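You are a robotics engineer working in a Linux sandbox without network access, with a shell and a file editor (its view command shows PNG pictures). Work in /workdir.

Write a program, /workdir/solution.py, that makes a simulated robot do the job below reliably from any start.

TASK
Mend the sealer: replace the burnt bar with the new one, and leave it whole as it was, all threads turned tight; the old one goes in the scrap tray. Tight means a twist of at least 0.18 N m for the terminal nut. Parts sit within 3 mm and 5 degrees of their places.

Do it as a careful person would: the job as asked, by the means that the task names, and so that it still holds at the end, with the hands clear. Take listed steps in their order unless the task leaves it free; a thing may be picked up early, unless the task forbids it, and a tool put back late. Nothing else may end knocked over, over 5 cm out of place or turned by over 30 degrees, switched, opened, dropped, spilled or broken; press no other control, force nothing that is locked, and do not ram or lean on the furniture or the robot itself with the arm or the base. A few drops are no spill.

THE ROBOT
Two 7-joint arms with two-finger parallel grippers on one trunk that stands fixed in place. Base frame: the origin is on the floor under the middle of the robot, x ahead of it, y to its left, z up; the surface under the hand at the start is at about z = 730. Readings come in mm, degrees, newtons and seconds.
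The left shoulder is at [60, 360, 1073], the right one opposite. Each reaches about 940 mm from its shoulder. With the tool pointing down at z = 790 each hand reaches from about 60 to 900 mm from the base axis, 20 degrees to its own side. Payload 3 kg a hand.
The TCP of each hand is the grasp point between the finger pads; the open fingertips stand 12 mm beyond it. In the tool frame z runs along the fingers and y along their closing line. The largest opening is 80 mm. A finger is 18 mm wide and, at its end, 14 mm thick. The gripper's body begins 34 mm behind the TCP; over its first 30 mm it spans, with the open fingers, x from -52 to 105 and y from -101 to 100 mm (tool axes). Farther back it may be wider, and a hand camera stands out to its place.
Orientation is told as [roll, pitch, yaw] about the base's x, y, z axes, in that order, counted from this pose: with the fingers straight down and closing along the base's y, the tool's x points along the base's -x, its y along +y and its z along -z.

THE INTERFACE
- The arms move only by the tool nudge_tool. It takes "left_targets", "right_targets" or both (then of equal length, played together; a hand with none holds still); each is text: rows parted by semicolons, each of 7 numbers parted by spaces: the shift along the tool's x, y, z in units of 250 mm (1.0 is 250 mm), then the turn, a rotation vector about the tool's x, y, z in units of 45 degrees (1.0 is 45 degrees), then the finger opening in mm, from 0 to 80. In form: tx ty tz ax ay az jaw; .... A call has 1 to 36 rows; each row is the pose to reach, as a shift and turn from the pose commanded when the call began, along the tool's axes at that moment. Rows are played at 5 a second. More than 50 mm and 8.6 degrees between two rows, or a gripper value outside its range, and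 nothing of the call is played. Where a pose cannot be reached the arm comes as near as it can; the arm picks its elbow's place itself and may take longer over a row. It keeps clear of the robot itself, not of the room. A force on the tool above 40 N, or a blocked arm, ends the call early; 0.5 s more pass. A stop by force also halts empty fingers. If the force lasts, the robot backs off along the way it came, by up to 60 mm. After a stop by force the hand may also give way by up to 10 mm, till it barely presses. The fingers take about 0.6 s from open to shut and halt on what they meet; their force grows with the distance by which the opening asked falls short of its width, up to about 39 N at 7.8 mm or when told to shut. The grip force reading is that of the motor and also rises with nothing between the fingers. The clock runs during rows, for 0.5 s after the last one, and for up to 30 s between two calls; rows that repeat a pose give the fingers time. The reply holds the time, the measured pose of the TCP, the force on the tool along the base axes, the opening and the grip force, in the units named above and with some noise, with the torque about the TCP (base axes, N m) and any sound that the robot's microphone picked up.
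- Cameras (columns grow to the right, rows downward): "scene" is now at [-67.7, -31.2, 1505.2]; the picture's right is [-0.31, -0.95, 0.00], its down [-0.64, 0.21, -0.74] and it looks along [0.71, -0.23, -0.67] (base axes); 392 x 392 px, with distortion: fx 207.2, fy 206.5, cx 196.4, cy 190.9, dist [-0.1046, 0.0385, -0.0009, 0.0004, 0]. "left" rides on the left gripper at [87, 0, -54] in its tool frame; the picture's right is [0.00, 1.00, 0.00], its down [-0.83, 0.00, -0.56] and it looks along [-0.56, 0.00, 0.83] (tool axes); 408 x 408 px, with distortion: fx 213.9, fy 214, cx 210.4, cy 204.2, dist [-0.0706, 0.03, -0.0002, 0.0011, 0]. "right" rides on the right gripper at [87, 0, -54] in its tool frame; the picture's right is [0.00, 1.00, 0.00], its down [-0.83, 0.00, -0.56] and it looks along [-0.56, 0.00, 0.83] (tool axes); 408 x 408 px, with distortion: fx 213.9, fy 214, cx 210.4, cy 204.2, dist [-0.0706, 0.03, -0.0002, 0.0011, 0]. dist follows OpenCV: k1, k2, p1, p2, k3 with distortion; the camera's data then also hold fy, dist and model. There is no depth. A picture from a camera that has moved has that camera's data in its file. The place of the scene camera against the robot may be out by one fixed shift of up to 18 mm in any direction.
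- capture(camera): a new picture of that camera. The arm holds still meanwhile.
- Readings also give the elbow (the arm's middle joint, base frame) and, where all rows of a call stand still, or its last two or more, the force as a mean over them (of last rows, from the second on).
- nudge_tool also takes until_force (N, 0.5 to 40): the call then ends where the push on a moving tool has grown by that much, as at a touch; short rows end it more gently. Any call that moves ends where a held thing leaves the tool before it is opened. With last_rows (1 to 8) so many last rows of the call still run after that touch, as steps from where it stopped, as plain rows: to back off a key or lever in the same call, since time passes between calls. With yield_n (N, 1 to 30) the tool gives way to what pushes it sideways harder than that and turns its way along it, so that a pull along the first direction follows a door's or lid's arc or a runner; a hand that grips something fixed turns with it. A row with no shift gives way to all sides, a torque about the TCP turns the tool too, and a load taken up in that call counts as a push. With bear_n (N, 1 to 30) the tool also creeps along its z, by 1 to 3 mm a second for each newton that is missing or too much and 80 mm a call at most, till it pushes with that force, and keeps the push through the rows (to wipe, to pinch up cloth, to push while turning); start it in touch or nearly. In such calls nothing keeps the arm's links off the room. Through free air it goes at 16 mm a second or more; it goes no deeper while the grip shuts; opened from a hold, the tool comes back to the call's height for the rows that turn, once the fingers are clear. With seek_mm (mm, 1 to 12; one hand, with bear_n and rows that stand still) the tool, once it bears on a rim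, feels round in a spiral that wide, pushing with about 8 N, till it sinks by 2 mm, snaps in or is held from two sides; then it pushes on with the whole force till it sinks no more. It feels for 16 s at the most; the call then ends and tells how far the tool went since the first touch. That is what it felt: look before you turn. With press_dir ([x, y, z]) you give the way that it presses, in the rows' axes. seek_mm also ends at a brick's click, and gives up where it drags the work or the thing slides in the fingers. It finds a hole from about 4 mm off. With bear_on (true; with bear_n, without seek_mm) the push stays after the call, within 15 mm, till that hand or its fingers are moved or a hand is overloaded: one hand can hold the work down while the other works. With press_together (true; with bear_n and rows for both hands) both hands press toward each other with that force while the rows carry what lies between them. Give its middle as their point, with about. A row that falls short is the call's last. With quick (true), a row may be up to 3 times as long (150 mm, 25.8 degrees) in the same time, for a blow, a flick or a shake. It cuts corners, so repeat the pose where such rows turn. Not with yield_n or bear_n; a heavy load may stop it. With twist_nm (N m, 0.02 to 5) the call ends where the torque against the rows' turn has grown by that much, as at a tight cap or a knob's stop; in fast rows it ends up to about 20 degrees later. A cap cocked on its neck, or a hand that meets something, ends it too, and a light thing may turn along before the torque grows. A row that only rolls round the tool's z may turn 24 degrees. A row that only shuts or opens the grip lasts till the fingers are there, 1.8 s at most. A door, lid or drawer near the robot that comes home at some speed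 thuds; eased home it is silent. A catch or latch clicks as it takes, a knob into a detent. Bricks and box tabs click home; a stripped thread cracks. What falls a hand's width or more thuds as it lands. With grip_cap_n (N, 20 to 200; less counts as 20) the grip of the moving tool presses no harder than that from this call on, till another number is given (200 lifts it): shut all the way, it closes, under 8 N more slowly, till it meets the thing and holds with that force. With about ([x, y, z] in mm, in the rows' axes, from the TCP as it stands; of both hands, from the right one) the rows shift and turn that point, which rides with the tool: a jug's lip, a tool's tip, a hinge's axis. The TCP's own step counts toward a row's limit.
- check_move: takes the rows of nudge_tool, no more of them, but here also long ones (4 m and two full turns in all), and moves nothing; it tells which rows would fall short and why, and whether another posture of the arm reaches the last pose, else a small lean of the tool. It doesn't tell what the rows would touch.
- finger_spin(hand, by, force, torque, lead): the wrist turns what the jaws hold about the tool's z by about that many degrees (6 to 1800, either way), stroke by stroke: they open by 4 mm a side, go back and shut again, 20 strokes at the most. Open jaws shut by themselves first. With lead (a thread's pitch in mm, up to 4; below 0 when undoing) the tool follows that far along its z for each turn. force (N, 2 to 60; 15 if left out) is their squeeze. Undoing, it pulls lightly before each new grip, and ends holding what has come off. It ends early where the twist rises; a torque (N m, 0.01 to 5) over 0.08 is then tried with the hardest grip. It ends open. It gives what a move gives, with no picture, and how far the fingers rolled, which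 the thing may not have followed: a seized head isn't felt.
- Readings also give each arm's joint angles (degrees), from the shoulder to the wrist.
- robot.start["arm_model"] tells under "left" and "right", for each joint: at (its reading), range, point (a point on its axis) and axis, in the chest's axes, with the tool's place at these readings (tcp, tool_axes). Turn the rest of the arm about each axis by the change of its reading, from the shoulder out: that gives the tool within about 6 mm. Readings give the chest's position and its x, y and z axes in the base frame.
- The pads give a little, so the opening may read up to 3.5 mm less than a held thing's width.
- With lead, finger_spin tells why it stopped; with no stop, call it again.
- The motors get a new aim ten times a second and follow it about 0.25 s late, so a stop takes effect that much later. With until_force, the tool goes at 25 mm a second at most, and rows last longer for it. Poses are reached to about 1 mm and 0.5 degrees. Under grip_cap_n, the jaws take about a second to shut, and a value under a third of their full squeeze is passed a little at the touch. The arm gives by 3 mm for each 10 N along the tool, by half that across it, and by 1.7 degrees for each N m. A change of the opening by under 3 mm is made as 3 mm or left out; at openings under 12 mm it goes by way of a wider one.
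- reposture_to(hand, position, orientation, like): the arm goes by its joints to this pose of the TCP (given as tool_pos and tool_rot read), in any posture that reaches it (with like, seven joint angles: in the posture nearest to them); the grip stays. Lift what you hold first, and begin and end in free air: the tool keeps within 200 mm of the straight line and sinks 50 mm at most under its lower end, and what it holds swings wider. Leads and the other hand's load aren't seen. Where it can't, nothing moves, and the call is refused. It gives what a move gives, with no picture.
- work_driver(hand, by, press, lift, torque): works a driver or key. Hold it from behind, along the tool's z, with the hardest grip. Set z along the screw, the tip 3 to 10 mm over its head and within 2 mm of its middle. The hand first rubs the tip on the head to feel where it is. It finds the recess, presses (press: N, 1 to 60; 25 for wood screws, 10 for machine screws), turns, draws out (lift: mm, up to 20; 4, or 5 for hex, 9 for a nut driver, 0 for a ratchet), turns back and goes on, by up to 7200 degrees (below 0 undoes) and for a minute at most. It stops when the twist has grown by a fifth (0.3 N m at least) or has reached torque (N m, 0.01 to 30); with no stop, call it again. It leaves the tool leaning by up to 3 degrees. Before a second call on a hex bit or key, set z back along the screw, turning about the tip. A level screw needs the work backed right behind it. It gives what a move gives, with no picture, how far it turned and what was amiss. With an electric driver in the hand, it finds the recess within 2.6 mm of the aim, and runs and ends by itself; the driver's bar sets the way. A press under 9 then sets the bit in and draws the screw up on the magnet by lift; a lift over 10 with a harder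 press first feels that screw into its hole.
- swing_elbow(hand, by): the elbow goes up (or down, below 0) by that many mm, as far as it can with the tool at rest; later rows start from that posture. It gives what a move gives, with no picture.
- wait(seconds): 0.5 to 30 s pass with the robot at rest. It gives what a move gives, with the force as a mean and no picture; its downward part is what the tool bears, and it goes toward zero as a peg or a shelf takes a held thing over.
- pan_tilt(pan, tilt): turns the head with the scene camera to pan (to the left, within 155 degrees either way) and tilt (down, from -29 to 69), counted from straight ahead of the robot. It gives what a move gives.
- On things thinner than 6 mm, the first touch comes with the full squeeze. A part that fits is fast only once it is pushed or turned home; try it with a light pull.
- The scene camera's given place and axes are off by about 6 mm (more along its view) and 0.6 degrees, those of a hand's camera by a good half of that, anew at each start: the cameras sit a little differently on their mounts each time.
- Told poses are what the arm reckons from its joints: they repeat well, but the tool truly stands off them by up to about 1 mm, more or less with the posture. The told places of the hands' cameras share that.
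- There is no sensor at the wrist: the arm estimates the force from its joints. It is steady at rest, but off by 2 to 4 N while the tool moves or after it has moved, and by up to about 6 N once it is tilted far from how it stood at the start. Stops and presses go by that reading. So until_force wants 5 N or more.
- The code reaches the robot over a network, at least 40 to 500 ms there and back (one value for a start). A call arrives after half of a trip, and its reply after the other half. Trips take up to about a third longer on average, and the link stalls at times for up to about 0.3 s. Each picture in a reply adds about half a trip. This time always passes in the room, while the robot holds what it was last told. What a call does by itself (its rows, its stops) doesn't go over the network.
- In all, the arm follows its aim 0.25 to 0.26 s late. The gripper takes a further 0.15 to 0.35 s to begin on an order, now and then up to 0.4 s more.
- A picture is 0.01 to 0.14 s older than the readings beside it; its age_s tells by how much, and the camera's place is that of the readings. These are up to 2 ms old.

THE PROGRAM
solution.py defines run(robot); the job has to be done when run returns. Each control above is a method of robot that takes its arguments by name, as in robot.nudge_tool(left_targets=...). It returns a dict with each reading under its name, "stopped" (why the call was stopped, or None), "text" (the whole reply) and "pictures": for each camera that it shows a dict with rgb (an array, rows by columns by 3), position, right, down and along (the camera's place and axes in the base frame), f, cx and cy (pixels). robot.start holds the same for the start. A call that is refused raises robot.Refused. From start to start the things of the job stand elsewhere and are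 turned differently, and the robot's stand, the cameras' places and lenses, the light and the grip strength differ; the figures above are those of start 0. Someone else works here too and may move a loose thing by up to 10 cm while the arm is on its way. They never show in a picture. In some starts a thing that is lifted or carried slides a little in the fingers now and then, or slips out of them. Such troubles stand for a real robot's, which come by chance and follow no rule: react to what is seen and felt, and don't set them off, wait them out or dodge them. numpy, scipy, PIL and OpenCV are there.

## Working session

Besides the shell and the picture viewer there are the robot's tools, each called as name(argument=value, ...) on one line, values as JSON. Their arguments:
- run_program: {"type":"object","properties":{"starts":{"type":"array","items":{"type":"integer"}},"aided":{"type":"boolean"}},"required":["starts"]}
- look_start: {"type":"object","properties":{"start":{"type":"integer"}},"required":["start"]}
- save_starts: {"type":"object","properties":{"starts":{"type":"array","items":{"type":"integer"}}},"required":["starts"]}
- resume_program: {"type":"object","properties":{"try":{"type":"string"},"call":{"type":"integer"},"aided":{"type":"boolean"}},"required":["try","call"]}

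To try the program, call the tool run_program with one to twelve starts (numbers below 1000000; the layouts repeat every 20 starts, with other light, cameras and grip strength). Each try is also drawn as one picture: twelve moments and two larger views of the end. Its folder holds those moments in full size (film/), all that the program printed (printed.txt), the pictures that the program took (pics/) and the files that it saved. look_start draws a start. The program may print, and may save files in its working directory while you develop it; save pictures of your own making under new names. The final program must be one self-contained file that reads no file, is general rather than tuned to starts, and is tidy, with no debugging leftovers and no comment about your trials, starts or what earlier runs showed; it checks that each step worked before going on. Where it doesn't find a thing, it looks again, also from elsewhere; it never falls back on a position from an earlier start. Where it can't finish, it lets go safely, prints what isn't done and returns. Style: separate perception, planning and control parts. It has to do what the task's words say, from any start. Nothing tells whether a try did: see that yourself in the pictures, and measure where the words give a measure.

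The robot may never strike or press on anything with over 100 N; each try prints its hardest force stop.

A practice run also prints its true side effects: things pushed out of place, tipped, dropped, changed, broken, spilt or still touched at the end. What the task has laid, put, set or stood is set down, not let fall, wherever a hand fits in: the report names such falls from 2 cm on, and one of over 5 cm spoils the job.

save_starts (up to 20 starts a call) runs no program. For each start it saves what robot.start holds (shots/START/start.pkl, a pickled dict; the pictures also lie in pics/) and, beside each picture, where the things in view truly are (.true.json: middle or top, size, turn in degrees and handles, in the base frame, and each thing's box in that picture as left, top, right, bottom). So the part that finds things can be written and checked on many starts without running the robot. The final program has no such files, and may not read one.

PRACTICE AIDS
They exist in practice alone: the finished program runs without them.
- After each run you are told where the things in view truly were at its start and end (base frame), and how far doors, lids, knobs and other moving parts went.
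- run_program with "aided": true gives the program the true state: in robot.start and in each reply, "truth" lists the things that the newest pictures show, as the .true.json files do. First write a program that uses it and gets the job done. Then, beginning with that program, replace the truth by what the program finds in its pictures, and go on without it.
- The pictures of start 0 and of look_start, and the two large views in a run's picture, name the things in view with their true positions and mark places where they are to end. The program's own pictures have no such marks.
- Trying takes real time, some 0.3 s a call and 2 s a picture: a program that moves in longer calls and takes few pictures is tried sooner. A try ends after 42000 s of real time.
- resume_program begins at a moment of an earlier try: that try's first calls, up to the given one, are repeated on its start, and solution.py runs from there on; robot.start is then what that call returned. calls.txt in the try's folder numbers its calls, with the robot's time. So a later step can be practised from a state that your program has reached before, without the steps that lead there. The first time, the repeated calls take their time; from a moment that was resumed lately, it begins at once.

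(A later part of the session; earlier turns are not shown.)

resume_program(try="015_start1", call=125, aided=true)

```text
start 1: the program ran to its end; ended at 422 s after 30 calls; force stops 0; side effects: sealer nut0 is still touched; picture: runs/019_start1/film.png
truly, at the start (base frame, mm): new bar middle [595.0, -58.0, 747.0], turned -92.0 degrees; terminal nut middle [688.0, -45.0, 811.0], turned -90.0 degrees; terminal nut middle [688.0, -245.0, 811.0], turned -90.0 degrees; burnt bar middle [688.0, -145.0, 799.0], turned -90.0 degrees; sealer scrap top [497.0, -307.0, 734.0], turned -95.0 degrees; sealer press arm middle [688.0, -348.0, 987.0], turned to 100.0 degrees (shut 0.0, open 100.0); filling funnel middle [708.0, 190.0, 782.0], turned -90.0 degrees; funnel rest middle [708.0, 190.0, 745.0], turned -90.0 degrees; scrap tray middle [497.0, -307.0, 741.0], turned -95.0 degrees; thumb nut middle [568.0, 220.0, 737.0], turned -90.0 degrees; filling stand base middle [688.0, 350.0, 819.0], turned -90.0 degrees; bar rest middle [595.0, -58.0, 736.0], turned -92.0 degrees; ring arm middle [553.0, 347.0, 738.0], turned 0.0 degrees; filling stand leaflet middle [927.0, 350.0, 863.0], turned -90.0 degrees; bag sealer middle [685.0, -181.0, 788.0], turned -90.0 degrees; sealer leaflet middle [895.0, -121.0, 863.0], turned -97.0 degrees
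truly, at the end (base frame, mm): new bar middle [686.0, -146.0, 799.0], turned -89.0 degrees; terminal nut middle [684.0, -45.0, 831.0], turned 35.0 degrees; terminal nut middle [517.0, -114.0, 737.0], turned 73.0 degrees; burnt bar middle [496.0, -306.0, 739.0], turned -95.0 degrees; sealer scrap top [497.0, -307.0, 734.0], turned -95.0 degrees; bar rest middle [595.0, -58.0, 736.0], turned -92.0 degrees; bag sealer middle [683.0, -181.0, 788.0], turned -89.0 degrees; sealer leaflet middle [895.0, -121.0, 863.0], turned -97.0 degrees; filling funnel middle [708.0, 190.0, 782.0], turned -90.0 degrees; funnel rest middle [708.0, 190.0, 745.0], turned -90.0 degrees; thumb nut middle [568.0, 220.0, 737.0], turned -90.0 degrees; sealer press arm middle [688.0, -348.0, 987.0], turned to 100.0 degrees (shut 0.0, open 100.0); scrap tray middle [497.0, -307.0, 741.0], turned -95.0 degrees; ring arm middle [553.0, 347.0, 738.0], turned 0.0 degrees; spacer sleeve middle [633.0, 475.0, 797.0], turned -90.0 degrees; filling stand base middle [688.0, 350.0, 819.0], turned -90.0 degrees
truly, parts that move: sealer press arm turns from 0 (shut) to 100 (open) degrees: 100 at the start, 100 to 100 on the way, 100 at the end
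[1 375s] [686.4 -45.3 838.8] [196.82 292.05]
[7 383s] 2 0 [-0.9  0.5 -6.6] 4.1 [0.1, 1.4, 1.0] ['the right tool went since the first touch: [-3.4, 0.6, -7.1]', 'stopped in row 2 (right hand): it sank and bears again, or is held from two sides; the commanded pose is now the measured one'] [196.8  292.26]
[12 393s] 0 2.5 [-0.1  0.5 -6.9] 6.3 [1.0, 0.3, 2.0] ['the right tool went since the first touch: [-0.3, -2.3, -7.3]', 'stopped in row 2 (right hand): it sank and bears again, or is held from two sides; the commanded pose is now the measured one'] [196.75 291.83]
[16 400s] -3 0 [-1.5  0.4 -7.1] 4.0 [0.2, 0.6, 2.6] ['the right tool went since the first touch: [0.3, 0.3, -6.3]', 'stopped in row 2 (right hand): it sank and bears again, or is held from two sides; the commanded pose is now the measured one'] [196.8  292.11]
[20 410s] 2 -2 [-2.1  0.4 -6.9] 6.4 [0.8, 0.2, 2.7] ['the right tool went since the first touch: [-4.7, 2.2, -7.1]', 'stopped in row 2 (right hand): it sank and bears again, or is held from two sides; the commanded pose is now the measured one'] [196.75 292.49]
[29 420s] -1.2 0.8 [-2.7  0.6 -7.3] 2.9 [-0.6, 0.8, 2.4] ['the right tool went since the first touch: [-1.4, -0.5, -6.1]', 'stopped in row 2 (right hand): it sank and bears again, or is held from two sides; the commanded pose is now the measured one'] [196.67 292.61]
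```

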